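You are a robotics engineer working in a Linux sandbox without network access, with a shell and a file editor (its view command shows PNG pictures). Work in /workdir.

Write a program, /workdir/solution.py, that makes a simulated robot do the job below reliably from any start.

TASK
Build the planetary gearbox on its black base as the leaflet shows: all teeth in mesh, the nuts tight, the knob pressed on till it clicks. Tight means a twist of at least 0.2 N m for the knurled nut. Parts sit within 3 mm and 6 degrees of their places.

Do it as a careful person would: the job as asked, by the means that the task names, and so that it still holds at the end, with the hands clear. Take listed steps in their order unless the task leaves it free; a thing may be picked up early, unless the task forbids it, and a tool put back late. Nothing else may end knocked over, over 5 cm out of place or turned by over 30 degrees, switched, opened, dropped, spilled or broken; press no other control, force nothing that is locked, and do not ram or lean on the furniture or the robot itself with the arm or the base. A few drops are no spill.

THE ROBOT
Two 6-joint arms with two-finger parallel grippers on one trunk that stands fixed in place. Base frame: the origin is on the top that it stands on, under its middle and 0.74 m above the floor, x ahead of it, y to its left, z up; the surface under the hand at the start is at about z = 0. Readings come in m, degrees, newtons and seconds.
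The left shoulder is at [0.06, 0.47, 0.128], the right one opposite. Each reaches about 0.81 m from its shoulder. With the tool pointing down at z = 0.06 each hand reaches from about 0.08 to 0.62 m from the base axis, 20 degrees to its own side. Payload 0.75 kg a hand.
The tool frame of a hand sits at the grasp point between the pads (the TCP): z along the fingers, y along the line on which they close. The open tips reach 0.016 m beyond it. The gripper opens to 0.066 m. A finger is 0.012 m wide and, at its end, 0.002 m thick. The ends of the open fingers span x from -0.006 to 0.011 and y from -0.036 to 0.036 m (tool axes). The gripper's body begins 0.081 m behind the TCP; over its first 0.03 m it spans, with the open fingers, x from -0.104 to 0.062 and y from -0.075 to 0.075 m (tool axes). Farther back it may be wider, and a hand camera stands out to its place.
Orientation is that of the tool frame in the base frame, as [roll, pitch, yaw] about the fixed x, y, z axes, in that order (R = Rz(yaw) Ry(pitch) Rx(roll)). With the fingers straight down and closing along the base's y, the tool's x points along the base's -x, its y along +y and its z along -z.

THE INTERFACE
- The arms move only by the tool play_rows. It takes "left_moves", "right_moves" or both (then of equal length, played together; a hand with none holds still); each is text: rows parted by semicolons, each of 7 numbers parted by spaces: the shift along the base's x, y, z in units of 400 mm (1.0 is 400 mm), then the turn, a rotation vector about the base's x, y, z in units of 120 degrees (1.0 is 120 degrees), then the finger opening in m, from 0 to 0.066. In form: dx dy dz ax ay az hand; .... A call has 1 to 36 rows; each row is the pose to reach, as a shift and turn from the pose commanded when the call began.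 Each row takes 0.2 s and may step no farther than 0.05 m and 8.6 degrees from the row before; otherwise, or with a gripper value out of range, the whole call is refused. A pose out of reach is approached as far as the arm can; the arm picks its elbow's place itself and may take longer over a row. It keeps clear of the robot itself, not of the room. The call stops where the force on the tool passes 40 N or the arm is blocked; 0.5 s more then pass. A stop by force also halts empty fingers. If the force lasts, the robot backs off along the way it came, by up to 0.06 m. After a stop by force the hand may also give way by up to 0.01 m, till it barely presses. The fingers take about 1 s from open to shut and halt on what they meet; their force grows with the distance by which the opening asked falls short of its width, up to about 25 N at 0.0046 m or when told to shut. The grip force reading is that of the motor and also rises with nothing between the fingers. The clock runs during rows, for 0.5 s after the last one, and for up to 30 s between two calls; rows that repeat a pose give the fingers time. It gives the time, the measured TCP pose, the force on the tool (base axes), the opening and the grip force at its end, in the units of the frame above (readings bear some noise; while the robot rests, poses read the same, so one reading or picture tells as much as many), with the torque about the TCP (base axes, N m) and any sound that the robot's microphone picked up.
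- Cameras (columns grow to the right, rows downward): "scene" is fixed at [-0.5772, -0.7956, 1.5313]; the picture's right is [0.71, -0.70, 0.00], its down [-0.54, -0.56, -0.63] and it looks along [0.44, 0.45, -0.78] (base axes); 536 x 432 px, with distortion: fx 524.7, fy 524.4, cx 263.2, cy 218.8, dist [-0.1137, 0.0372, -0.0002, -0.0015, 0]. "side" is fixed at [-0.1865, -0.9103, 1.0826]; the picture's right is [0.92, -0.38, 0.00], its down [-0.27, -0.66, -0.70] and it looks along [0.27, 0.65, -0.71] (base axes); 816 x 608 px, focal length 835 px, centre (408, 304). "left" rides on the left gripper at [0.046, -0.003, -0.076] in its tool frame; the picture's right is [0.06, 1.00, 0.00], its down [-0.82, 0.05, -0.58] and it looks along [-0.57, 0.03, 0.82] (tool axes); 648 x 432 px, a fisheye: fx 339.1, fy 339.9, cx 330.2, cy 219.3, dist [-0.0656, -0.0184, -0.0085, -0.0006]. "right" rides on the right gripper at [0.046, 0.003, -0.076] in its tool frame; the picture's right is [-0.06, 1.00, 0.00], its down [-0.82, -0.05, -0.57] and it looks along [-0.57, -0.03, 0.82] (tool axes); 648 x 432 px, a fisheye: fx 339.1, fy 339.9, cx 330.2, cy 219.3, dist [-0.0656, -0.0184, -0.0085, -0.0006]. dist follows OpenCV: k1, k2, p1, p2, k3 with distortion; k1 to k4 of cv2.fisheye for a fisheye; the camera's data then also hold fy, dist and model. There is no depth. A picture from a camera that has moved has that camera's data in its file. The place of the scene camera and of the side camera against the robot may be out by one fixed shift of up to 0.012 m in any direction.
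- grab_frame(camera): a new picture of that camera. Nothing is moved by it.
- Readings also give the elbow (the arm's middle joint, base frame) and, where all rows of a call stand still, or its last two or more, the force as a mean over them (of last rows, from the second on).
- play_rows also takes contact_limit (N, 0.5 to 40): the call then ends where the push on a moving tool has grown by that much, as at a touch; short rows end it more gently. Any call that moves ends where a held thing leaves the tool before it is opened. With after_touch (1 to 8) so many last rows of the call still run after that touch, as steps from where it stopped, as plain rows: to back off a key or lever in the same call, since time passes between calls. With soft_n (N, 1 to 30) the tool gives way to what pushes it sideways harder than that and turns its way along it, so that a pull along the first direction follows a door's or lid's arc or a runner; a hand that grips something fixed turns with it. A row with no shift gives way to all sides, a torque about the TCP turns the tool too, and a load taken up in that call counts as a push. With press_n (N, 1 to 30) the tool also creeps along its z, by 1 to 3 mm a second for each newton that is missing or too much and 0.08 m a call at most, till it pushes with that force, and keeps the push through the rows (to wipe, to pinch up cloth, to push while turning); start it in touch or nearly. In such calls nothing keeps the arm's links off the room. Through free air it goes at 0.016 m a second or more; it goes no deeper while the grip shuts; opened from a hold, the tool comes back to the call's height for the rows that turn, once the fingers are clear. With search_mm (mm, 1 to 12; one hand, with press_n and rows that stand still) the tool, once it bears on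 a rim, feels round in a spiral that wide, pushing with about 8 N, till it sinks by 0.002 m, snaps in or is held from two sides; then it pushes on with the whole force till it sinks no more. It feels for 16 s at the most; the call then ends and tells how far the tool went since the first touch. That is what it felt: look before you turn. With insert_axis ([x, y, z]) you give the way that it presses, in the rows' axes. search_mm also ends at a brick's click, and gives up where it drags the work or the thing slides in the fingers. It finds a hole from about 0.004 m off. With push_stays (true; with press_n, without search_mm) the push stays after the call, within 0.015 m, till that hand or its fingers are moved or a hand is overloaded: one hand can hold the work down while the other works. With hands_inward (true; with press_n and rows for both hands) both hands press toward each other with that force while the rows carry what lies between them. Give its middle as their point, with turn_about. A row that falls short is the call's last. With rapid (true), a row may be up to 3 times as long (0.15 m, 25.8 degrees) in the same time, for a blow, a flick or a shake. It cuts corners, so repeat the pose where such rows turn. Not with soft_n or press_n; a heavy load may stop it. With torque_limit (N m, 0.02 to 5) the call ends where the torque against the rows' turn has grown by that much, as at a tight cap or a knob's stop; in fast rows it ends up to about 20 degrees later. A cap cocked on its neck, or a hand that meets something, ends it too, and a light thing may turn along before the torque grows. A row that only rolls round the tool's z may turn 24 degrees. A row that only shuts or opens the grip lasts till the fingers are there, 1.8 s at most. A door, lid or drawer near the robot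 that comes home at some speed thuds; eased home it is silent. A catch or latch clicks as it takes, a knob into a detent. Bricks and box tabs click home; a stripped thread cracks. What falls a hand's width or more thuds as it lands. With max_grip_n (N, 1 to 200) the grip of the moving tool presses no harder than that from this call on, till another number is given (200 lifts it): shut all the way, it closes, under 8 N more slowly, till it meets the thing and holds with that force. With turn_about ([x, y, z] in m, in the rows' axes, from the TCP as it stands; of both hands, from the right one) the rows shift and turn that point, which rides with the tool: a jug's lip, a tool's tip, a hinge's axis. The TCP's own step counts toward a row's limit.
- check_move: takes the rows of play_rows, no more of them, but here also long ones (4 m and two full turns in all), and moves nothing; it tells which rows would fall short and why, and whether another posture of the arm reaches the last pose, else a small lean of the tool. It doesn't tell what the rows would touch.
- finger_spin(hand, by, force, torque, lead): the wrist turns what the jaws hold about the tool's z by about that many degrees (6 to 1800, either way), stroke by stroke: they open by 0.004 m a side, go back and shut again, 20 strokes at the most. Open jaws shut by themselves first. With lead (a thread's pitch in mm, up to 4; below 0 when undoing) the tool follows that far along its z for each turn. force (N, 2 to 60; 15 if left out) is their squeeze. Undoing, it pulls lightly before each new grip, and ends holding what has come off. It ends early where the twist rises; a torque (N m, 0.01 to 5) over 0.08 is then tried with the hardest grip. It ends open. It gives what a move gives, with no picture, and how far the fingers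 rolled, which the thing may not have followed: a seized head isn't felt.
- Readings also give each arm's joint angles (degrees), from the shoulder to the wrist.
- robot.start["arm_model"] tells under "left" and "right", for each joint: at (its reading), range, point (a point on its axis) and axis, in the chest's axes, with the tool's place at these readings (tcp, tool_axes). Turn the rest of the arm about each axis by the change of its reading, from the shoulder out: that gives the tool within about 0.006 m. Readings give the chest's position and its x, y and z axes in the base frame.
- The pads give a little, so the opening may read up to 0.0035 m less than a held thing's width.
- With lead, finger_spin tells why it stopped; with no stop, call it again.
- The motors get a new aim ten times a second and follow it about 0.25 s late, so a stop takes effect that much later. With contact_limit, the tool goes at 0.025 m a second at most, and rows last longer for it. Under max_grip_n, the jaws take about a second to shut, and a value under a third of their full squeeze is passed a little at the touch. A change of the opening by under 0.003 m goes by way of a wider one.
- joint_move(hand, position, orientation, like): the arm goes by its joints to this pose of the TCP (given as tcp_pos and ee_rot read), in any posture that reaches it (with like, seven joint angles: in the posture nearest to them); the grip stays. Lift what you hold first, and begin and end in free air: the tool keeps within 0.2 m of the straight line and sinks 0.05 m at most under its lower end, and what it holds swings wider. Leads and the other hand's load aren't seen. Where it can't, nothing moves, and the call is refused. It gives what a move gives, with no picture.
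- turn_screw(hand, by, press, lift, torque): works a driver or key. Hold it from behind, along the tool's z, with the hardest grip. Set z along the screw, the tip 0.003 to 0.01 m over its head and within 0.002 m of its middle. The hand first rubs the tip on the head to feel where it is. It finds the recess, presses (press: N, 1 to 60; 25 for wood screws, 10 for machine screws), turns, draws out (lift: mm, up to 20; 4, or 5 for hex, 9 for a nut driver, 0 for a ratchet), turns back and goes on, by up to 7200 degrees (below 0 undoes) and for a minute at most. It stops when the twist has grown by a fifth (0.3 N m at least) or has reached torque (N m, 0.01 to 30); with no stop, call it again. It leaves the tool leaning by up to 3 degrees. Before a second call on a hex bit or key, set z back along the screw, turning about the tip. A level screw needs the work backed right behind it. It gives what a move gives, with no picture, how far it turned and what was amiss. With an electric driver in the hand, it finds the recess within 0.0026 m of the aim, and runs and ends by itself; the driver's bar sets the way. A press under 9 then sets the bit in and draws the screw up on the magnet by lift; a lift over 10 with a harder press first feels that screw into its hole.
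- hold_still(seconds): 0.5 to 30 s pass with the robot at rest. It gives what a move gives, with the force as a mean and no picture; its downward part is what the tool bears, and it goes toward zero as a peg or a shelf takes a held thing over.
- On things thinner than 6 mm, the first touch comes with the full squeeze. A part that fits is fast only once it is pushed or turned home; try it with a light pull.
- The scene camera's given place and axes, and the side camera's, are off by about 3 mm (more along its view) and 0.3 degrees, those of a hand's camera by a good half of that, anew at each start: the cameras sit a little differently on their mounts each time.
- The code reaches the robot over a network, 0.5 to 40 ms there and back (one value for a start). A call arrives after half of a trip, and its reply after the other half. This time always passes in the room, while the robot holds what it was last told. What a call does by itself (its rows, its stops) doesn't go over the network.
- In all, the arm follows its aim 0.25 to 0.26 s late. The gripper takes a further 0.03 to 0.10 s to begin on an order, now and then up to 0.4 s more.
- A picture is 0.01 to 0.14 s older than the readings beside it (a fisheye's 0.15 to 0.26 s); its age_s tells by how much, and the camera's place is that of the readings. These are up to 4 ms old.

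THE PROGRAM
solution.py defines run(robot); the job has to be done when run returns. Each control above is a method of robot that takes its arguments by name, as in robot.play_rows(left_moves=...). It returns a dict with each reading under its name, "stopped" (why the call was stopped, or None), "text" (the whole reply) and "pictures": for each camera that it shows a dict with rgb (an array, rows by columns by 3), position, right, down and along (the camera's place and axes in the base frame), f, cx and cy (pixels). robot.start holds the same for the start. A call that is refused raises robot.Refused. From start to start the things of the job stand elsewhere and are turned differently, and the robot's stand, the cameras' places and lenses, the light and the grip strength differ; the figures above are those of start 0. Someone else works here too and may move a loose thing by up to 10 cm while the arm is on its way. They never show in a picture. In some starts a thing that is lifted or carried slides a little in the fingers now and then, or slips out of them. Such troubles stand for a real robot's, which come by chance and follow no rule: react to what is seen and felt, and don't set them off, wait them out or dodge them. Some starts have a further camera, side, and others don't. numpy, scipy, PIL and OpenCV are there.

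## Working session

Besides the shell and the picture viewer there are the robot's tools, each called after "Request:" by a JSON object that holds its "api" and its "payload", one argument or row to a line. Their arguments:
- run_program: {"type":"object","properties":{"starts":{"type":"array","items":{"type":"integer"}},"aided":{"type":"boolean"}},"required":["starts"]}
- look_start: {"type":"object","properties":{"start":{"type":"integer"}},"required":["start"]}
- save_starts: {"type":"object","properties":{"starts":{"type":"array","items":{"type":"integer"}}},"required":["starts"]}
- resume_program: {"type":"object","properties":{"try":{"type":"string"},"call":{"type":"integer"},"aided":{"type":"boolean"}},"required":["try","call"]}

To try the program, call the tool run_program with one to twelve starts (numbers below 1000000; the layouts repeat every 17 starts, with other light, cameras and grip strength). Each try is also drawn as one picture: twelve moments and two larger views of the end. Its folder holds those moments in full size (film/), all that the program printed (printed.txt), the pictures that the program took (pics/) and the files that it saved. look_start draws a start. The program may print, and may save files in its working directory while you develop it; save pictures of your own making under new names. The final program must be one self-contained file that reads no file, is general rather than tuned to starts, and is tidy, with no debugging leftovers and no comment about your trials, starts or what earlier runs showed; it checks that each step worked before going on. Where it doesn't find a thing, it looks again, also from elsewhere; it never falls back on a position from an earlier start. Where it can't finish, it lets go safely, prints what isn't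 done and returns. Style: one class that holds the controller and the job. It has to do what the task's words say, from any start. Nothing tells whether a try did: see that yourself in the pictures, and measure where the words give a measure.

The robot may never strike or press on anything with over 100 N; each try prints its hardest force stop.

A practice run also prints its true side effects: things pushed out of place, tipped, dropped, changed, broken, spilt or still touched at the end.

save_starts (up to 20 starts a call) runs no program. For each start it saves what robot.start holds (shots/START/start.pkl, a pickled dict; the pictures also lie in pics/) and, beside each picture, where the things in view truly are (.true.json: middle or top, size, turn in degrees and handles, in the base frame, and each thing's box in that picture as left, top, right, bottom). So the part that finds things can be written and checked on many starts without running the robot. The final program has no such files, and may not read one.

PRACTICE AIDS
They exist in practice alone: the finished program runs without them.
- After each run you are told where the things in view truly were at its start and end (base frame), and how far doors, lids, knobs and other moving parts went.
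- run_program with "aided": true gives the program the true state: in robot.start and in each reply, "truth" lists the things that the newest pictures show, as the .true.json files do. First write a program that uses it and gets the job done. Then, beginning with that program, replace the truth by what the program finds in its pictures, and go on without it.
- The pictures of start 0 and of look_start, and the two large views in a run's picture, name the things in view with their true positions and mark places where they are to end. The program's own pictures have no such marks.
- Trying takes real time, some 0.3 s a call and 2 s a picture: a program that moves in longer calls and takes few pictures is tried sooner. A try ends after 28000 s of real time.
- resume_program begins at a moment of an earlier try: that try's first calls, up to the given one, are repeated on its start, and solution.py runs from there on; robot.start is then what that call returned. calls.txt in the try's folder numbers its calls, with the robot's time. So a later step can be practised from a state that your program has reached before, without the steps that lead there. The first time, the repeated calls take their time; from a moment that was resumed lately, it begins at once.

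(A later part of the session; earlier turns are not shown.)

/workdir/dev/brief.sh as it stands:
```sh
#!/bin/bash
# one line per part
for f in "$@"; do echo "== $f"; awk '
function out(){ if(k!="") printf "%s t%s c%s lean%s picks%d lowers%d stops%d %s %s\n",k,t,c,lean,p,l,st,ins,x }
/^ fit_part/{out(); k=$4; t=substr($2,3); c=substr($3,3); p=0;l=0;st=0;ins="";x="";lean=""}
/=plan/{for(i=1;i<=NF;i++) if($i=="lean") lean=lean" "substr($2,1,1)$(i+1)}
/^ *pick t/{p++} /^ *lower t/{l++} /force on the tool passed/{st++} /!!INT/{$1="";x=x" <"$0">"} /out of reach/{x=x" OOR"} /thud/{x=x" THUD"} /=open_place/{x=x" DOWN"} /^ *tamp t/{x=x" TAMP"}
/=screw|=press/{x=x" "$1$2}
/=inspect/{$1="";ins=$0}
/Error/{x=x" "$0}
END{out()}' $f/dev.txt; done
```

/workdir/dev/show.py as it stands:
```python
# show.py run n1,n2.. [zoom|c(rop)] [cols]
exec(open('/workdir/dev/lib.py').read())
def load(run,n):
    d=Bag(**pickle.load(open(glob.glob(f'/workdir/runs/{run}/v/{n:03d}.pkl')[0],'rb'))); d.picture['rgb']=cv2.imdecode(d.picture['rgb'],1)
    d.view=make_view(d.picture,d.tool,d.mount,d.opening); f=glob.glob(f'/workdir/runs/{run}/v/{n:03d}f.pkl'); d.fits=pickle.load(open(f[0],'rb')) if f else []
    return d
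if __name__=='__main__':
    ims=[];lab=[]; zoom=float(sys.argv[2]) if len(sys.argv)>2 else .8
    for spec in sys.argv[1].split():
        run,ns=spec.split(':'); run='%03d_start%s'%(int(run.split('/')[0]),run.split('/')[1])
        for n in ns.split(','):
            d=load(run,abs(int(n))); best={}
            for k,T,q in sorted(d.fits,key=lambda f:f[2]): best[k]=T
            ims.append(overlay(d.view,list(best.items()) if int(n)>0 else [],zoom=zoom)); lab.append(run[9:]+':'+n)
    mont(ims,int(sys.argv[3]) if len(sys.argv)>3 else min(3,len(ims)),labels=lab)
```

Request:
{"api": "run_program", "payload": {
  "starts": [9,11,15,16,18,23,1,6],
  "aided": true
}}

```text
start 9: the program ran to its end; ended at 1380 s after 1027 calls; force stops 0; side effects: none; picture: runs/021_start9/film.png
truly, at the start (base frame, m): bronze bush middle [0.168, -0.053, 0.008], turned 133.0 degrees; output carrier middle [0.327, 0.078, 0.017], turned -111.0 degrees; middle carrier middle [0.397, -0.438, 0.019], turned 6.0 degrees; planet gear middle [0.45, 0.062, 0.008], turned 45.0 degrees; planet gear middle [0.274, 0.263, 0.008], turned -141.0 degrees; planet gear middle [0.223, 0.198, 0.008], turned -153.0 degrees; planet gear middle [0.349, -0.222, 0.008], turned -166.0 degrees; planet gear middle [0.302, -0.381, 0.008], turned 122.0 degrees; planet gear middle [0.407, -0.252, 0.008], turned 161.0 degrees; ring gear middle [0.415, 0.244, 0.012], turned -81.0 degrees; ring gear middle [0.556, -0.386, 0.012], turned -170.0 degrees; sun gear middle [0.094, -0.16, 0.026], turned -36.0 degrees; gearbox cover middle [0.47, 0.181, 0.009], turned 0.0 degrees; knurled nut middle [0.484, -0.054, 0.008], turned 106.0 degrees; knurled nut middle [0.225, -0.13, 0.008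], turned 57.0 degrees; knurled nut middle [0.177, -0.213, 0.008], turned 173.0 degrees
truly, at the end (base frame, m): bronze bush middle [0.348, -0.05, 0.024], turned 96.0 degrees; output carrier middle [0.351, -0.057, 0.035], turned -63.0 degrees; middle carrier middle [0.352, -0.045, 0.055], turned 47.0 degrees; planet gear middle [0.318, -0.043, 0.067], turned 159.0 degrees; planet gear middle [0.357, -0.079, 0.067], turned -19.0 degrees; planet gear middle [0.368, -0.028, 0.067], turned -49.0 degrees; planet gear middle [0.364, -0.025, 0.045], turned -158.0 degrees; planet gear middle [0.318, -0.049, 0.045], turned 111.0 degrees; planet gear middle [0.361, -0.077, 0.045], turned -68.0 degrees; ring gear middle [0.357, -0.05, 0.066], turned -90.0 degrees; ring gear middle [0.343, -0.058, 0.042], turned 150.0 degrees; sun gear middle [0.348, -0.05, 0.084], turned -51.0 degrees; gearbox cover middle [0.34, -0.036, 0.087], turned 30.0 degrees; knurled nut middle [0.315, 0.006, 0.092], turned 102.0 degrees; knurled nut middle [0.413, -0.05, 0.092], turned 21.0 degrees; knurled nut middle [0.315, -0.106, 0.092], turned 115.0 degrees
Trying again: the ring is not where it was.
Trying again: the middle carrier is not where it was.
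The gearbox is built.
built 17 real 1392 cpu 66

start 11: the program ran to its end; ended at 1389 s after 1007 calls; force stops 0; side effects: none; picture: runs/021_start11/film.png
truly, at the start (base frame, m): bronze bush middle [0.339, 0.077, 0.008], turned -90.0 degrees; output carrier middle [0.16, 0.118, 0.017], turned 115.0 degrees; middle carrier middle [0.259, -0.265, 0.019], turned 84.0 degrees; planet gear middle [0.119, -0.102, 0.008], turned -38.0 degrees; planet gear middle [0.216, 0.202, 0.008], turned 150.0 degrees; planet gear middle [0.046, 0.227, 0.008], turned -108.0 degrees; planet gear middle [0.123, -0.31, 0.008], turned -70.0 degrees; planet gear middle [0.016, -0.329, 0.008], turned -18.0 degrees; planet gear middle [0.146, -0.19, 0.008], turned -6.0 degrees; ring gear middle [0.339, 0.366, 0.012], turned -23.0 degrees; ring gear middle [0.245, -0.464, 0.012], turned 39.0 degrees; sun gear middle [0.38, -0.016, 0.026], turned 107.0 degrees; gearbox cover middle [0.37, 0.181, 0.009], turned 0.0 degrees; knurled nut middle [0.348, -0.184, 0.008], turned -122.0 degrees; knurled nut middle [0.371, -0.292, 0.008], turned 111.0 degrees; knurled nut middle [0.445, -0.312, 0.008], turned 155.0 degrees
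truly, at the end (base frame, m): bronze bush middle [0.248, -0.05, 0.024], turned -106.0 degrees; output carrier middle [0.24, -0.05, 0.035], turned 178.0 degrees; middle carrier middle [0.252, -0.044, 0.055], turned 52.0 degrees; planet gear middle [0.266, -0.027, 0.067], turned -30.0 degrees; planet gear middle [0.218, -0.046, 0.067], turned -150.0 degrees; planet gear middle [0.218, -0.049, 0.045], turned -10.0 degrees; planet gear middle [0.264, -0.024, 0.045], turned -72.0 degrees; planet gear middle [0.259, -0.078, 0.067], turned -28.0 degrees; planet gear middle [0.262, -0.077, 0.045], turned 19.0 degrees; ring gear middle [0.258, -0.05, 0.042], turned -90.0 degrees; ring gear middle [0.243, -0.058, 0.066], turned 150.0 degrees; sun gear middle [0.248, -0.05, 0.084], turned 59.0 degrees; gearbox cover middle [0.264, -0.05, 0.087], turned -90.0 degrees; knurled nut middle [0.313, -0.05, 0.092], turned -161.0 degrees; knurled nut middle [0.215, 0.006, 0.092], turned 129.0 degrees; knurled nut middle [0.216, -0.106, 0.092], turned -73.0 degrees
The gearbox is built.
built 17 real 1382 cpu 64

start 15: the program ran to its end; ended at 2851 s after 2341 calls; force stops 24, the hardest at 46 N; side effects: none; picture: runs/021_start15/film.png
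truly, at the start (base frame, m): bronze bush middle [0.489, -0.08, 0.008], turned 115.0 degrees; output carrier middle [0.233, 0.184, 0.017], turned 100.0 degrees; middle carrier middle [0.352, -0.174, 0.019], turned 92.0 degrees; planet gear middle [0.123, 0.326, 0.008], turned -91.0 degrees; planet gear middle [0.331, 0.3, 0.008], turned 155.0 degrees; planet gear middle [0.271, 0.283, 0.008], turned 98.0 degrees; planet gear middle [0.171, -0.136, 0.008], turned 175.0 degrees; planet gear middle [0.177, -0.37, 0.008], turned 9.0 degrees; planet gear middle [0.248, -0.147, 0.008], turned 119.0 degrees; ring gear middle [0.438, 0.387, 0.012], turned -86.0 degrees; ring gear middle [0.348, -0.313, 0.012], turned -57.0 degrees; sun gear middle [0.296, -0.074, 0.026], turned -51.0 degrees; gearbox cover middle [0.464, 0.238, 0.009], turned -6.0 degrees; knurled nut middle [0.228, 0.111, 0.008], turned 129.0 degrees; knurled nut middle [0.495, -0.023, 0.008], turned -7.0 degrees; knurled nut middle [0.496, 0.045, 0.008], turned 42.0 degrees
truly, at the end (base frame, m): bronze bush middle [0.348, 0.05, 0.024], turned 88.0 degrees; output carrier middle [0.352, 0.056, 0.035], turned 61.0 degrees; middle carrier middle [0.351, 0.057, 0.055], turned 65.0 degrees; planet gear middle [0.363, 0.076, 0.045], turned 42.0 degrees; planet gear middle [0.318, 0.05, 0.045], turned 163.0 degrees; planet gear middle [0.363, 0.024, 0.045], turned 135.0 degrees; planet gear middle [0.365, 0.025, 0.067], turned -174.0 degrees; planet gear middle [0.318, 0.048, 0.067], turned 127.0 degrees; planet gear middle [0.361, 0.077, 0.067], turned -145.0 degrees; ring gear middle [0.358, 0.05, 0.042], turned -90.0 degrees; ring gear middle [0.358, 0.05, 0.067], turned -90.0 degrees; sun gear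 middle [0.348, 0.05, 0.084], turned -42.0 degrees; gearbox cover middle [0.364, 0.05, 0.088], turned -90.0 degrees; knurled nut middle [0.315, 0.106, 0.099], turned 53.0 degrees; knurled nut middle [0.315, -0.006, 0.092], turned -71.0 degrees; knurled nut middle [0.312, 0.111, 0.115], turned 98.0 degrees
Trying again: the ring is not where it was.
Trying again: the nut is not between the fingers.
Trying again: the nut does not go in.
Trying again: the nut does not go in.
Trying again: the nut does not go in.
Trying again: the nut does not go in.
Trying again: the nut does not go in.
Trying again: the nut does not go in.
Trying again: the nut does not go in.
Trying again: the nut does not go in.
Trying again: the nut does not go in.
Trying again: the nut is not in its seat.
Stopped: the nut cannot be reached.
Not fitted: nut, nut, knob.
built 14 real 2535 cpu 123

start 16: the program ran to its end; ended at 1582 s after 1155 calls; force stops 0; side effects: none; picture: runs/021_start16/film.png
truly, at the start (base frame, m): bronze bush middle [0.242, 0.088, 0.008], turned -66.0 degrees; output carrier middle [0.232, -0.116, 0.017], turned -70.0 degrees; middle carrier middle [0.485, -0.031, 0.019], turned 151.0 degrees; planet gear middle [0.29, 0.235, 0.008], turned -5.0 degrees; planet gear middle [0.177, 0.17, 0.008], turned -98.0 degrees; planet gear middle [0.167, 0.039, 0.008], turned 10.0 degrees; planet gear middle [0.248, -0.217, 0.008], turned -17.0 degrees; planet gear middle [0.464, -0.213, 0.008], turned -24.0 degrees; planet gear middle [0.347, -0.238, 0.008], turned 106.0 degrees; ring gear middle [0.364, 0.393, 0.012], turned -46.0 degrees; ring gear middle [0.277, -0.369, 0.012], turned -166.0 degrees; sun gear middle [0.097, -0.101, 0.026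], turned 46.0 degrees; gearbox cover middle [0.413, 0.175, 0.009], turned 2.0 degrees; knurled nut middle [0.299, 0.035, 0.008], turned -177.0 degrees; knurled nut middle [0.456, 0.068, 0.008], turned -68.0 degrees; knurled nut middle [0.455, -0.128, 0.008], turned 10.0 degrees
truly, at the end (base frame, m): bronze bush middle [0.348, -0.05, 0.024], turned -84.0 degrees; output carrier middle [0.352, -0.057, 0.035], turned -59.0 degrees; middle carrier middle [0.34, -0.051, 0.055], turned -179.0 degrees; planet gear middle [0.362, -0.024, 0.067], turned 103.0 degrees; planet gear middle [0.318, -0.051, 0.067], turned 163.0 degrees; planet gear middle [0.363, -0.076, 0.067], turned -136.0 degrees; planet gear middle [0.362, -0.024, 0.045], turned -16.0 degrees; planet gear middle [0.363, -0.076, 0.045], turned 74.0 degrees; planet gear middle [0.318, -0.051, 0.045], turned 73.0 degrees; ring gear middle [0.343, -0.058, 0.066], turned 150.0 degrees; ring gear middle [0.357, -0.05, 0.042], turned -90.0 degrees; sun gear middle [0.348, -0.05, 0.084], turned 34.0 degrees; gearbox cover middle [0.34, -0.064, 0.087], turned 150.0 degrees; knurled nut middle [0.413, -0.05, 0.092], turned -178.0 degrees; knurled nut middle [0.315, 0.006, 0.092], turned -99.0 degrees; knurled nut middle [0.316, -0.106, 0.092], turned 14.0 degrees
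Trying again: the bush does not go in.
The gearbox is built.
built 17 real 1414 cpu 71

start 18: the program ran to its end; ended at 1332 s after 983 calls; force stops 0; side effects: none; picture: runs/021_start18/film.png
truly, at the start (base frame, m): bronze bush middle [0.063, 0.25, 0.008], turned -175.0 degrees; output carrier middle [0.223, 0.077, 0.017], turned 79.0 degrees; middle carrier middle [0.387, -0.137, 0.019], turned -120.0 degrees; planet gear middle [0.478, 0.076, 0.008], turned -81.0 degrees; planet gear middle [0.136, 0.323, 0.008], turned 116.0 degrees; planet gear middle [0.209, 0.291, 0.008], turned -11.0 degrees; planet gear middle [0.512, -0.204, 0.008], turned -83.0 degrees; planet gear middle [0.172, -0.206, 0.008], turned 178.0 degrees; planet gear middle [0.17, -0.104, 0.008], turned 179.0 degrees; ring gear middle [0.488, 0.477, 0.012], turned 72.0 degrees; ring gear middle [0.326, -0.321, 0.012], turned 42.0 degrees; sun gear middle [0.177, -0.313, 0.026], turned -80.0 degrees; gearbox cover middle [0.332, 0.263, 0.009], turned -118.0 degrees; knurled nut middle [0.488, -0.075, 0.008], turned 30.0 degrees; knurled nut middle [0.493, -0.018, 0.008], turned 133.0 degrees; knurled nut middle [0.396, -0.062, 0.008], turned -169.0 degrees
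truly, at the end (base frame, m): bronze bush middle [0.348, 0.05, 0.024], turned -129.0 degrees; output carrier middle [0.352, 0.056, 0.035], turned 57.0 degrees; middle carrier middle [0.35, 0.043, 0.055], turned -74.0 degrees; planet gear middle [0.356, 0.021, 0.067], turned -138.0 degrees; planet gear middle [0.362, 0.023, 0.045], turned 112.0 degrees; planet gear middle [0.318, 0.052, 0.045], turned 52.0 degrees; planet gear middle [0.369, 0.072, 0.067], turned -48.0 degrees; planet gear middle [0.319, 0.057, 0.067], turned 43.0 degrees; planet gear middle [0.364, 0.075, 0.045], turned -157.0 degrees; ring gear middle [0.343, 0.059, 0.042], turned 30.0 degrees; ring gear middle [0.343, 0.058, 0.066], turned 30.0 degrees; sun gear middle [0.348, 0.049, 0.084], turned 96.0 degrees; gearbox cover middle [0.364, 0.05, 0.087], turned -90.0 degrees; knurled nut middle [0.413, 0.05, 0.092], turned 21.0 degrees; knurled nut middle [0.315, 0.106, 0.092], turned 143.0 degrees; knurled nut middle [0.315, -0.006, 0.092], turned 106.0 degrees
The gearbox is built.
built 17 real 1249 cpu 62

start 23: the program ran to its end; ended at 1735 s after 1305 calls; force stops 1, the hardest at 40 N; side effects: none; picture: runs/021_start23/film.png
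truly, at the start (base frame, m): bronze bush middle [0.43, 0.095, 0.008], turned 105.0 degrees; output carrier middle [0.159, 0.192, 0.017], turned -34.0 degrees; middle carrier middle [0.352, -0.132, 0.019], turned 87.0 degrees; planet gear middle [0.221, 0.047, 0.008], turned -110.0 degrees; planet gear middle [0.245, 0.112, 0.008], turned 27.0 degrees; planet gear middle [0.158, 0.363, 0.008], turned 17.0 degrees; planet gear middle [0.117, -0.184, 0.008], turned 54.0 degrees; planet gear middle [0.113, -0.1, 0.008], turned 168.0 degrees; planet gear middle [0.067, -0.298, 0.008], turned -29.0 degrees; ring gear middle [0.366, 0.455, 0.012], turned -50.0 degrees; ring gear middle [0.342, -0.287, 0.012], turned -82.0 degrees; sun gear middle [0.513, 0.015, 0.026], turned -11.0 degrees; gearbox cover middle [0.461, 0.234, 0.009], turned -9.0 degrees; knurled nut middle [0.204, -0.066, 0.008], turned 22.0 degrees; knurled nut middle [0.467, -0.049, 0.008], turned -88.0 degrees; knurled nut middle [0.501, -0.196, 0.008], turned 164.0 degrees
truly, at the end (base frame, m): output carrier middle [0.352, -0.006, 0.035], turned -58.0 degrees; middle carrier middle [0.352, -0.005, 0.055], turned -49.0 degrees; planet gear middle [0.361, 0.027, 0.045], turned 158.0 degrees; planet gear middle [0.318, -0.001, 0.045], turned -79.0 degrees; planet gear middle [0.358, 0.029, 0.067], turned -67.0 degrees; planet gear middle [0.364, -0.025, 0.045], turned -79.0 degrees; planet gear middle [0.367, -0.022, 0.067], turned 55.0 degrees; planet gear middle [0.318, -0.005, 0.067], turned -97.0 degrees; ring gear middle [0.358, 0.0, 0.066], turned -90.0 degrees; ring gear middle [0.358, 0.0, 0.042], turned -90.0 degrees; sun gear middle [0.348, 0.0, 0.084], turned 13.0 degrees; gearbox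 cover middle [0.364, 0.0, 0.087], turned -90.0 degrees; knurled nut middle [0.316, -0.056, 0.092], turned -37.0 degrees; knurled nut middle [0.315, 0.056, 0.092], turned -90.0 degrees; knurled nut middle [0.413, 0.0, 0.092], turned 156.0 degrees; drive knob middle [0.348, 0.0, 0.113], turned 26.0 degrees
Trying again: the nut does not go in.
The gearbox is built.
built 17 real 1553 cpu 70

start 1: the program ran to its end; ended at 631 s after 496 calls; force stops 0; side effects: none; picture: runs/021_start1/film.png
truly, at the start (base frame, m): bronze bush middle [0.063, 0.25, 0.008], turned -175.0 degrees; output carrier middle [0.223, 0.077, 0.017], turned 79.0 degrees; middle carrier middle [0.387, -0.137, 0.019], turned -120.0 degrees; planet gear middle [0.478, 0.076, 0.008], turned -81.0 degrees; planet gear middle [0.136, 0.323, 0.008], turned 116.0 degrees; planet gear middle [0.209, 0.291, 0.008], turned -11.0 degrees; planet gear middle [0.512, -0.204, 0.008], turned -83.0 degrees; planet gear middle [0.172, -0.206, 0.008], turned 178.0 degrees; planet gear middle [0.17, -0.104, 0.008], turned 179.0 degrees; ring gear middle [0.488, 0.477, 0.012], turned 72.0 degrees; ring gear middle [0.326, -0.321, 0.012], turned 42.0 degrees; sun gear middle [0.177, -0.313, 0.026], turned -80.0 degrees; gearbox cover middle [0.332, 0.263, 0.009], turned -118.0 degrees; knurled nut middle [0.488, -0.075, 0.008], turned 30.0 degrees; knurled nut middle [0.493, -0.018, 0.008], turned 133.0 degrees; knurled nut middle [0.396, -0.062, 0.008], turned -169.0 degrees
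truly, at the end (base frame, m): bronze bush middle [0.348, 0.05, 0.024], turned -112.0 degrees; output carrier middle [0.352, 0.057, 0.035], turned 59.0 degrees; middle carrier middle [0.351, 0.044, 0.055], turned -64.0 degrees; planet gear middle [0.361, 0.024, 0.067], turned -128.0 degrees; planet gear middle [0.363, 0.076, 0.045], turned 46.0 degrees; planet gear middle [0.363, 0.024, 0.045], turned -14.0 degrees; planet gear middle [0.471, 0.113, 0.008], turned -110.0 degrees; planet gear middle [0.365, 0.075, 0.067], turned -38.0 degrees; planet gear middle [0.318, 0.051, 0.045], turned -102.0 degrees; ring gear middle [0.343, 0.059, 0.042], turned 30.0 degrees; ring gear middle [0.343, 0.059, 0.066], turned 30.0 degrees; sun gear middle [0.177, -0.313, 0.026], turned -80.0 degrees; gearbox cover middle [0.332, 0.263, 0.009], turned -118.0 degrees; knurled nut middle [0.488, -0.075, 0.008], turned 30.0 degrees; knurled nut middle [0.493, -0.018, 0.008], turned 133.0 degrees; knurled nut middle [0.396, -0.062, 0.008], turned -169.0 degrees
Trying again: the bush does not go in.
Trying again: the planet is not between the fingers.
Stopped: the planet cannot be reached.
Not fitted: planet, sun, cover, nut, nut, nut, knob.
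built 10 real 599 cpu 47

start 6: the program ran to its end; ended at 862 s after 705 calls; force stops 0; side effects: none; picture: runs/021_start6/film.png
truly, at the start (base frame, m): bronze bush middle [0.431, 0.095, 0.008], turned 105.0 degrees; output carrier middle [0.159, 0.192, 0.017], turned -34.0 degrees; middle carrier middle [0.352, -0.132, 0.019], turned 87.0 degrees; planet gear middle [0.221, 0.047, 0.008], turned -110.0 degrees; planet gear middle [0.245, 0.112, 0.008], turned 27.0 degrees; planet gear middle [0.158, 0.362, 0.008], turned 17.0 degrees; planet gear middle [0.117, -0.184, 0.008], turned 54.0 degrees; planet gear middle [0.113, -0.1, 0.008], turned 168.0 degrees; planet gear middle [0.067, -0.298, 0.008], turned -29.0 degrees; ring gear middle [0.366, 0.454, 0.012], turned -50.0 degrees; ring gear middle [0.342, -0.288, 0.012], turned -82.0 degrees; sun gear middle [0.513, 0.015, 0.026], turned -11.0 degrees; gearbox cover middle [0.461, 0.234, 0.009], turned -9.0 degrees; knurled nut middle [0.204, -0.066, 0.008], turned 22.0 degrees; knurled nut middle [0.467, -0.05, 0.008], turned -88.0 degrees; knurled nut middle [0.501, -0.196, 0.008], turned 164.0 degrees
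truly, at the end (base frame, m): bronze bush middle [0.348, 0.0, 0.024], turned 47.0 degrees; output carrier middle [0.352, -0.006, 0.035], turned -58.0 degrees; middle carrier middle [0.352, -0.005, 0.055], turned -52.0 degrees; planet gear middle [0.359, 0.029, 0.067], turned 174.0 degrees; planet gear middle [0.362, 0.027, 0.045], turned -21.0 degrees; planet gear middle [0.366, -0.022, 0.067], turned -155.0 degrees; planet gear middle [0.318, 0.0, 0.045], turned -16.0 degrees; planet gear middle [0.318, -0.002, 0.066], turned 96.0 degrees; planet gear middle [0.364, -0.025, 0.045], turned -170.0 degrees; ring gear middle [0.358, 0.0, 0.066], turned -90.0 degrees; ring gear middle [0.358, 0.0, 0.042], turned -90.0 degrees; sun gear middle [0.347, -0.001, 0.086], turned 14.0 degrees; gearbox cover middle [0.461, 0.234, 0.009], turned -9.0 degrees; knurled nut middle [0.204, -0.066, 0.008], turned 22.0 degrees; knurled nut middle [0.467, -0.05, 0.008], turned -88.0 degrees; knurled nut middle [0.501, -0.196, 0.008], turned 164.0 degrees
Trying again: the sun is not in its seat.
Stopped: no sun is to be found.
Not fitted: sun, cover, nut, nut, nut, knob.
built 11 real 858 cpu 62
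```

```bash
cd /workdir; dev/brief.sh runs/021_* | awk '/^==/ || /</ || /DOWN|THUD|OOR/ || !/picks1 lowers1 stops0/' | cut -c1-220; tail -22 runs/021_start1/dev.txt | cut -c1-170; tail -32 runs/021_start6/dev.txt | cut -c1-170
```

```text
== runs/021_start1
bush t64 c54 lean l0 l0 picks2 lowers2 stops0  #16 q0.86/314 [-0.0 0.1 -0.3]r[0.8 -0.1 -0.0]  < insert 143.6 the bush does not go in> DOWN
planet t585 c473 lean r-24 picks1 lowers0 stops0   THUD < carry_over 617.0 the planet is not between the fingers> < plan 626.8 the planet cannot be reached>
== runs/021_start11
planet t465 c370 lean l0 picks1 lowers2 stops0  #71 q0.69/374 [-0.1 -0.3 1.7]r[1.5 0.1 -0.1] 
== runs/021_start15
ring t177 c131 lean l0 l0 picks2 lowers3 stops2  #27 q0.67/1102 [-0.1 0.1 0.4]r[-0.1 0.2 -0.1]  < pick 183.5 the ring is not where it was>
planet t502 c405 lean l16 picks1 lowers2 stops0  #71 q0.67/415 [0.1 -0.3 -0.0]r[1.3 0.7 1.3] 
planet t614 c498 lean l-24 picks1 lowers1 stops0  #85 q0.64/366 [-0.1 -0.3 0.5]r[1.5 -0.7 -1.1]  OOR
nut t774 c620 lean l0 r16 picks2 lowers2 stops0  #123 q0.54/149 [-0.1 0.1 -0.4]r[-0.9 -0.8 0.6]  < settle 830.4 the nut is not between the fingers> =screw[130]True
nut t1096 c850 lean l16 l0 l0 l0 l0 l0 l0 l0 l0 l0 picks10 lowers47 stops22   < insert 1253.2 the nut does not go in> DOWN < insert 1448.2 the nut does not go in> DOWN < insert 1631.8 the nut does not go in> DOWN < inser
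== runs/021_start16
bush t68 c57 lean r8 r0 picks2 lowers6 stops0  #22 q0.87/385 [0.1 0.1 -0.3]r[0.6 -0.0 0.1]  < insert 263.2 the bush does not go in> DOWN
== runs/021_start18
== runs/021_start23
nut t840 c634 lean r16 picks1 lowers1 stops1  #122 q0.59/164 [0.0 0.1 -0.5]r[-0.6 0.2 0.1]  =screw[113]True
nut t1095 c801 lean r16 r16 picks2 lowers2 stops0  #163 q0.61/169 [0.0 0.2 -0.8]r[-0.8 -0.1 -0.7]  < insert 1147.2 the nut does not go in> DOWN OOR =screw[374]True
== runs/021_start6
sun t554 c438 lean l24 picks1 lowers2 stops0   < inspect 645.8 the sun is not in its seat> < hunt 857.9 no sun is to be found>
== runs/021_start9
ring t155 c121 lean r0 r0 picks2 lowers1 stops0  #22 q0.64/1134 [0.2 -0.0 0.5]r[0.0 -0.3 0.1]  < pick 165.8 the ring is not where it was>
middle t341 c274 lean r0 r0 picks2 lowers1 stops0  #52 q0.57/478 [0.0 -0.0 -0.7]r[-0.8 0.5 0.0]  < pick 347.7 the middle carrier is not where it was>
    . [-0.0 -0.7 7.2] p [-0.0 -0.0 -0.3] F [-3.6 -9.1 0.9]
   =sight_held #76 q0.73/540 [0.1 0.0 -0.1]r[-0.1 0.3 -0.0] gap 32.2
   =sight_rotor #76 q0.68/350 [-0.1 0.3 37.0]r[0.0 0.0 176.3]
   =sight_stack #76 q0.62/1377 [-0.2 0.0 0.1]r[-0.4 0.2 -0.1] part [16.3 24.5 66.5] tilt 0.4
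  =insert[16] True
  inspect t=584 c=471 right planet
   =sight_rotor #77 q0.61/955 [-0.4 0.3 37.0]r[0.0 0.0 175.5]
   =sight_stack #77 q0.63/1773 [0.0 0.4 -0.1]r[0.0 -0.2 0.0]
  =inspect[2] #77 q0.73/435 [-0.2 -0.1 1.5]r[-0.5 -1.8 -2.0]
 fit_part t=585 c=473 planet
  =plan right cost 24 from [514.3 -200.1] lean -24 q [20 41 70 25 71 79] tilt0 True
  pick t=585 c=473 right planet
   =sight_loose #78 q0.66/458 [-2.0 0.8 0.5]r[-0.0 0.0 -0.2] z0.5 tilt0
   =sight_loose #79 q0.68/571 [-0.0 0.0 0.5]r[0.0 0.0 -0.0] z1.0 tilt0
   =settle[2] [-0.2 -0.3 0.0]r[-0.2 0.1 0.1]
   =fingers[1] 23.0 -> 32.2 30.5N
   =sight_held #80 q0.56/417 [-0.0 -0.0 0.0]r[0.2 -0.3 0.1] gap 32.2
  !! play_rows 617.0 heard: thud | stopped in row 19 (right hand): the held thing left the tool
  !!INT carry_over 617.0 the planet is not between the fingers
  let_go t=617 c=489 right
  =look_for[3] co kn nu nu nu pl? su
  !!INT plan 626.8 the planet cannot be reached
   =sight_stack #82 q0.48/978 [0.1 -0.1 0.2]r[0.0 -0.1 -0.0] part [-0.8 0.9 78.3] tilt 0.3
   lower t=612 c=484 left
    . [0.9 -0.8 22.3] p [-0.1 0.1 -4.9] F [-3.3 6.4 1.2]
    . [-0.6 -0.8 19.6] p [-0.1 0.3 -0.3] F [-6.8 12.8 -2.3]
    . [-0.5 -0.5 16.8] p [0.2 0.5 -1.3] F [-3.0 4.4 1.2]
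    . [1.2 -1.2 15.2] p [-0.8 1.8 -4.3] F [1.1 -1.0 3.2]
    . [-0.5 -0.3 14.1] p [-1.8 2.8 -4.1] F [5.9 -10.3 0.6]
    . [-0.2 0.4 13.7] p [-0.5 0.4 -2.1] F [-4.3 7.9 4.3]
    . [0.1 0.1 13.8] p [-0.8 -0.8 -5.0] F [-4.4 7.7 4.3]
    . [-0.5 -2.2 14.3] p [0.4 2.0 -3.6] F [5.5 -12.4 2.1]
    . [-1.0 -1.4 13.7] p [-0.9 2.8 -3.9] F [-1.7 3.7 3.4]
    . [-1.0 0.7 11.0] p [1.2 0.6 0.0] F [-4.4 6.9 0.7]
    . [1.2 -1.5 10.3] p [-0.3 2.4 -6.9] F [-2.5 0.7 10.9]
    . [0.8 -1.5 8.0] p [-0.5 3.0 -6.5] F [4.4 -10.7 6.8]
    . [0.4 -1.4 5.3] p [-1.6 2.8 -6.3] F [-2.4 1.8 7.3]
    . [-1.2 0.5 0.9] p [-0.8 0.9 -2.8] F [-1.6 5.9 1.4]
    . [-1.2 0.7 0.9] p [-0.0 -0.1 -0.5] F [0.5 -1.0 3.1]
   =sight_held #83 q0.34/266 [0.1 -0.1 -0.0]r[0.0 -0.1 0.5] gap 10.7
   =sight_rotor #83 q0.36/620 [-1.0 -0.4 37.0]r[-0.0 -0.0 -177.7]
   =sight_stack #83 q0.47/987 [-0.1 0.4 -0.2]r[-0.1 0.2 0.1] part [-1.5 -0.5 60.2] tilt 0.7
  =insert[46] True
  inspect t=637 c=504 left sun
   =sight_rotor #84 q0.33/697 [-0.8 1.0 37.0]r[-0.0 -0.0 -170.3]
   =sight_stack #84 q0.52/1048 [-0.3 -0.5 -0.0]r[-0.2 0.1 -0.4]
   =sight_rotor #85 q0.37/658 [-0.8 1.1 37.0]r[-0.0 -0.0 -171.0]
   =sight_stack #85 q0.52/968 [-0.2 -0.1 -0.1]r[0.1 0.0 0.1]
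   =sight_rotor #86 q0.38/532 [-0.4 0.9 37.0]r[-0.0 -0.0 -171.3]
   =sight_stack #86 q0.52/828 [-0.2 -0.2 0.1]r[-0.1 0.1 -0.2]
   !!INT inspect 645.8 the sun is not in its seat
  let_go t=646 c=513 left
  =look_for[3] co kn nu nu? nu?
  !!INT hunt 857.9 no sun is to be found
```

```bash
cd /workdir && sed -n '/fit_part.*bush/,/let_go/p' runs/021_start1/dev.txt | cut -c1-130; echo; sed -n '/fit_part.*bush/,/let_go/p' runs/021_start16/dev.txt | awk '/^ *\. /{n++; if(n%3)next} {print}' | cut -c1-130 | head -60; python dev/show.py "21/6:83,-84,84,-86" 0.9 2
```

```text
 fit_part t=64 c=54 bush
  =plan left cost 2 from [60.0 251.7] lean 0 q [-89  -9 144   0  45   0] tilt0 True
  pick t=64 c=54 left bush
   =sight_loose #1 q0.74/441 [1.3 -0.1 -0.2]r[0.0 0.0 -0.2] z-0.3 tilt0
   =sight_loose #2 q0.67/471 [0.7 0.2 0.5]r[0.0 0.0 -6.4] z0.2 tilt0
   =settle[1] [-0.2 -0.8 1.1]r[-0.4 0.2 0.0]
   =fingers[1] 30.0 -> 39.0 29.5N
   =sight_held #3 q0.66/388 [0.1 0.0 0.5]r[-1.0 -0.9 1.5] gap 39.0
  =carry_over[1] [-54  33  58  -1  88 -11]
  insert t=96 c=68 left bush
   =sight_held #4 q0.47/284 [1.0 0.0 0.0]r[0.2 1.4 -2.0] gap 39.0
   =sight_stack #4 q0.71/677 [0.9 1.1 0.9]r[-0.2 0.1 0.1] part [-4.1 0.7 106.2] tilt 2.5
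   =sight_held #5 q0.48/235 [0.1 -0.0 0.1]r[0.1 0.3 2.9] gap 39.0
   =sight_stack #5 q0.71/650 [0.1 0.2 0.2]r[-0.0 -0.4 0.2] part [-1.2 0.3 37.3] tilt 0.9
   lower t=104 c=76 left
    . [0.2 -0.1 17.8] p [-0.1 0.3 0.5] F [7.0 -9.7 -0.6]
    . [-0.3 0.5 15.1] p [-0.4 -0.3 -0.0] F [9.0 -11.4 1.7]
    . [-1.1 1.4 13.0] p [-0.4 -0.1 -3.1] F [-5.8 9.1 8.2]
    . [-1.1 1.4 13.0] p [0.7 -1.4 -5.0] F [-6.9 9.9 10.5]
    . [-1.2 1.3 12.9] p [0.9 -1.2 -4.9] F [-10.4 16.1 8.2]
    . [-0.9 1.2 13.0] p [2.1 -3.0 -5.1] F [-9.9 15.5 11.0]
    . [-0.3 0.5 13.3] p [3.1 -2.6 -5.4] F [-12.3 17.5 9.1]
    . [0.1 -0.0 13.5] p [1.4 -2.0 1.0] F [1.7 -0.3 7.7]
    . [-0.2 0.3 12.1] p [-0.5 -1.1 -2.4] F [-0.9 3.3 10.1]
    . [-0.2 0.4 12.0] p [-1.3 -1.8 -4.9] F [2.0 2.6 14.0]
    . [-0.2 0.5 11.9] p [0.1 -3.0 -4.9] F [-10.7 17.1 6.6]
    . [-0.3 0.5 12.1] p [-0.2 -1.1 1.2] F [-5.2 7.6 1.3]
    . [-1.7 1.6 9.7] p [0.5 -0.7 0.0] F [3.3 -4.0 11.3]
    . [-1.6 1.6 9.5] p [0.8 -1.1 -3.0] F [-1.4 3.6 11.8]
    . [-1.2 1.3 9.2] p [1.7 -1.0 -4.7] F [-4.2 4.5 13.8]
    . [-1.3 1.3 9.2] p [1.4 -3.1 -5.1] F [-12.4 21.6 8.2]
    . [-0.5 1.3 8.6] p [3.5 -3.6 -4.5] F [-11.8 16.3 9.3]
    . [2.0 -1.1 6.8] p [-0.5 -0.7 -8.6] F [-2.3 4.0 11.9]
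    . [1.9 -1.3 6.8] p [-3.6 0.4 -0.1] F [8.2 -9.3 2.2]
    . [2.0 -1.3 6.9] p [-0.8 -0.2 -0.0] F [6.4 -7.5 5.6]
   =sight_held #6 q0.45/254 [4.9 -0.2 0.0]r[-0.1 -0.3 2.6] gap 38.4
   =sight_stack #6 q0.79/561 [0.1 0.1 0.1]r[0.2 0.3 -0.0] part [-1.8 1.8 22.4] tilt 1.7
  =insert[30] True
  inspect t=135 c=101 left bush
   =sight_stack #7 q0.57/928 [-0.3 -0.4 -0.0]r[0.1 0.1 -0.1]
  =inspect[2] #7 q0.75/329 [0.1 -1.5 9.2]r[5.1 0.4 0.1]
  =settle[2] [-0.1 -0.9 -0.2]r[-0.0 -0.3 -0.2]
  =fingers[1] 30.0 -> 38.9 28.2N
  insert t=143 c=108 left bush
   =sight_held #8 q0.77/368 [0.4 0.1 -0.2]r[1.4 -18.4 -1.7] gap 38.9
   =sight_stack #8 q0.74/555 [0.4 0.7 0.1]r[-0.0 0.1 0.1] part [1.7 -2.2 25.8] tilt 23.5
   !!INT insert 143.6 the bush does not go in
  let_go t=144 c=110 left

 fit_part t=68 c=57 bush
  =plan right cost 9 from [248.9 90.9] lean 8 q [72 51 48 -1 72 12] tilt0 True
  pick t=68 c=57 right bush
   =sight_loose #1 q0.66/414 [-1.2 -0.2 -1.1]r[0.0 -0.0 0.6] z-1.2 tilt0
   =sight_loose #2 q0.58/446 [0.2 -0.0 0.3]r[0.0 0.0 2.1] z-0.9 tilt0
   =settle[8] [-0.4 -2.7 -5.7]r[-0.2 0.1 -0.3]
   =fingers[1] 30.0 -> 37.3 32.3N
   =sight_held #3 q0.55/332 [0.0 -0.3 0.0]r[0.0 -0.2 -2.5] gap 37.3
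  =carry_over[1] [56 27 67 -3 76 29]
  insert t=111 c=79 right bush
   =sight_held #4 q0.54/328 [0.0 -0.1 -0.0]r[0.0 -0.3 -2.0] gap 37.3
   =sight_stack #4 q0.67/739 [-0.8 -0.5 -0.2]r[-0.0 -0.0 0.1] part [1.9 0.7 121.8] tilt 1.0
   =sight_held #5 q0.60/364 [-0.2 -0.1 -0.1]r[0.0 -0.9 -3.4] gap 37.3
   =sight_stack #5 q0.59/975 [0.2 -0.5 0.8]r[-0.2 0.0 -0.1] part [-0.6 0.6 40.1] tilt 1.2
   lower t=118 c=86 right
    . [0.4 0.2 10.9] p [0.0 -0.5 -1.1] F [3.4 6.4 13.3]
    . [0.2 0.2 10.9] p [-0.7 -1.0 -0.8] F [8.6 13.8 4.0]
    . [0.3 -0.1 11.0] p [-3.0 -0.4 -2.0] F [9.5 11.2 0.9]
    . [0.3 -0.2 11.2] p [-4.7 2.2 -3.4] F [-3.0 -9.9 4.1]
    . [1.0 0.1 11.1] p [-4.5 1.8 -4.8] F [-4.7 -12.3 6.0]
    . [0.2 -0.0 11.3] p [-3.1 -1.0 -4.6] F [-2.1 -6.6 4.6]
    . [0.2 0.4 11.0] p [-0.1 -0.1 -0.0] F [2.6 4.1 -0.1]
   =sight_held #6 q0.61/365 [-0.1 -0.1 -0.1]r[-0.0 -1.1 -2.6] gap 37.5
   =sight_stack #6 q0.63/910 [-0.0 -0.0 -0.1]r[0.0 0.1 0.1] part [0.3 0.4 27.2] tilt 1.3
   =sight_held #7 q0.61/364 [0.0 0.0 -0.1]r[-0.0 -0.0 0.7] gap 37.5
   =sight_stack #7 q0.65/930 [0.1 0.4 -0.1]r[-0.1 0.0 -0.0] part [-0.9 -1.8 31.9] tilt 0.9
   lower t=148 c=112 right
    . [0.5 -0.1 11.4] p [0.1 -0.3 -0.8] F [-1.9 -4.2 2.8]
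    . [0.4 0.2 11.3] p [-0.6 -0.5 -0.9] F [1.5 2.4 -3.4]
    . [0.2 0.1 11.1] p [-2.0 -0.2 -2.2] F [8.4 11.3 3.9]
    . [0.1 -0.3 11.4] p [-0.6 -0.5 -3.0] F [-5.6 -9.3 1.8]
    . [0.6 0.1 11.2] p [-2.0 -0.3 -1.5] F [8.7 13.2 2.2]
    . [0.1 -0.1 11.4] p [-2.0 0.6 -0.9] F [-3.6 -9.1 0.9]
   =sight_held #8 q0.64/383 [-0.1 -0.0 -0.0]r[0.0 -0.1 -1.1] gap 37.5
   =sight_stack #8 q0.66/974 [0.0 -0.4 0.3]r[0.0 -0.1 -0.0] part [0.2 0.2 27.1] tilt 0.2
   =sight_held #9 q0.60/359 [0.0 -0.0 -0.1]r[0.0 0.1 0.1] gap 37.5
   =sight_stack #9 q0.61/963 [-0.0 0.6 -0.5]r[0.1 0.0 0.0] part [-0.3 -0.7 34.6] tilt 0.6
   lower t=175 c=136 right
    . [0.7 -0.3 16.8] p [-0.2 -0.0 -1.4] F [2.4 2.6 2.0]
    . [-1.1 0.7 14.0] p [0.7 -1.1 -5.0] F [-5.3 -6.8 5.6]
    . [0.5 -0.7 11.9] p [0.0 -1.4 -2.8] F [2.3 3.9 7.7]
    . [0.1 -0.2 11.7] p [-2.0 0.6 -0.1] F [7.9 8.8 -0.1]
    . [0.2 -0.2 12.0] p [-1.9 -0.1 -5.0] F [-3.8 -6.7 4.9]
    . [0.5 -0.4 11.9] p [-2.0 -0.0 -3.4] F [2.3 0.6 7.8]
    . [0.3 -0.3 11.5] p [-2.3 1.3 -0.0] F [10.0 11.1 3.8]
   =sight_held #10 q0.60/359 [-0.1 -0.1 -0.0]r[0.0 -0.4 -1.6] gap 37.5
   =sight_stack #10 q0.65/950 [0.1 -0.6 0.2]r[-0.1 -0.0 0.0] part [0.4 0.2 27.4] tilt 0.5
   =sight_held #11 q0.64/385 [0.0 0.0 -0.1]r[0.0 -0.0 0.3] gap 37.5
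   =sight_stack #11 q0.64/984 [-0.2 0.3 -0.2]r[-0.0 0.1 0.0] part [-0.5 -1.1 33.3] tilt 0.2
   lower t=205 c=162 right
    . [0.1 0.9 17.7] p [0.6 0.0 -2.6] F [-2.8 -5.7 2.1]
    . [0.9 0.1 11.7] p [-1.4 -1.5 -3.1] F [3.8 2.8 12.9]
    . [0.6 0.1 11.7] p [-3.4 1.0 -4.9] F [-6.0 -10.1 6.3]
    . [1.0 0.2 11.9] p [-2.5 -1.4 -5.4] F [-5.4 -9.8 4.0]
    . [0.4 -0.4 11.7] p [-6.0 0.5 -4.5] F [3.3 0.6 12.4]
    . [0.9 0.1 11.5] p [-4.3 3.2 -2.0] F [-0.4 -5.2 9.6]
    . [0.7 0.3 12.0] p [-2.7 1.4 -5.4] F [-7.3 -14.3 7.3]
   =sight_held #12 q0.58/342 [-0.1 -0.0 -0.0]r[-0.0 -0.5 0.8] gap 37.4
   =sight_stack #12 q0.64/936 [0.3 -0.1 0.3]r[0.1 -0.1 -0.0] part [0.7 0.5 27.4] tilt 0.3
   =sight_held #13 q0.61/365 [0.1 -0.0 -0.1]r[0.0 -0.0 -1.1] gap 37.4
```

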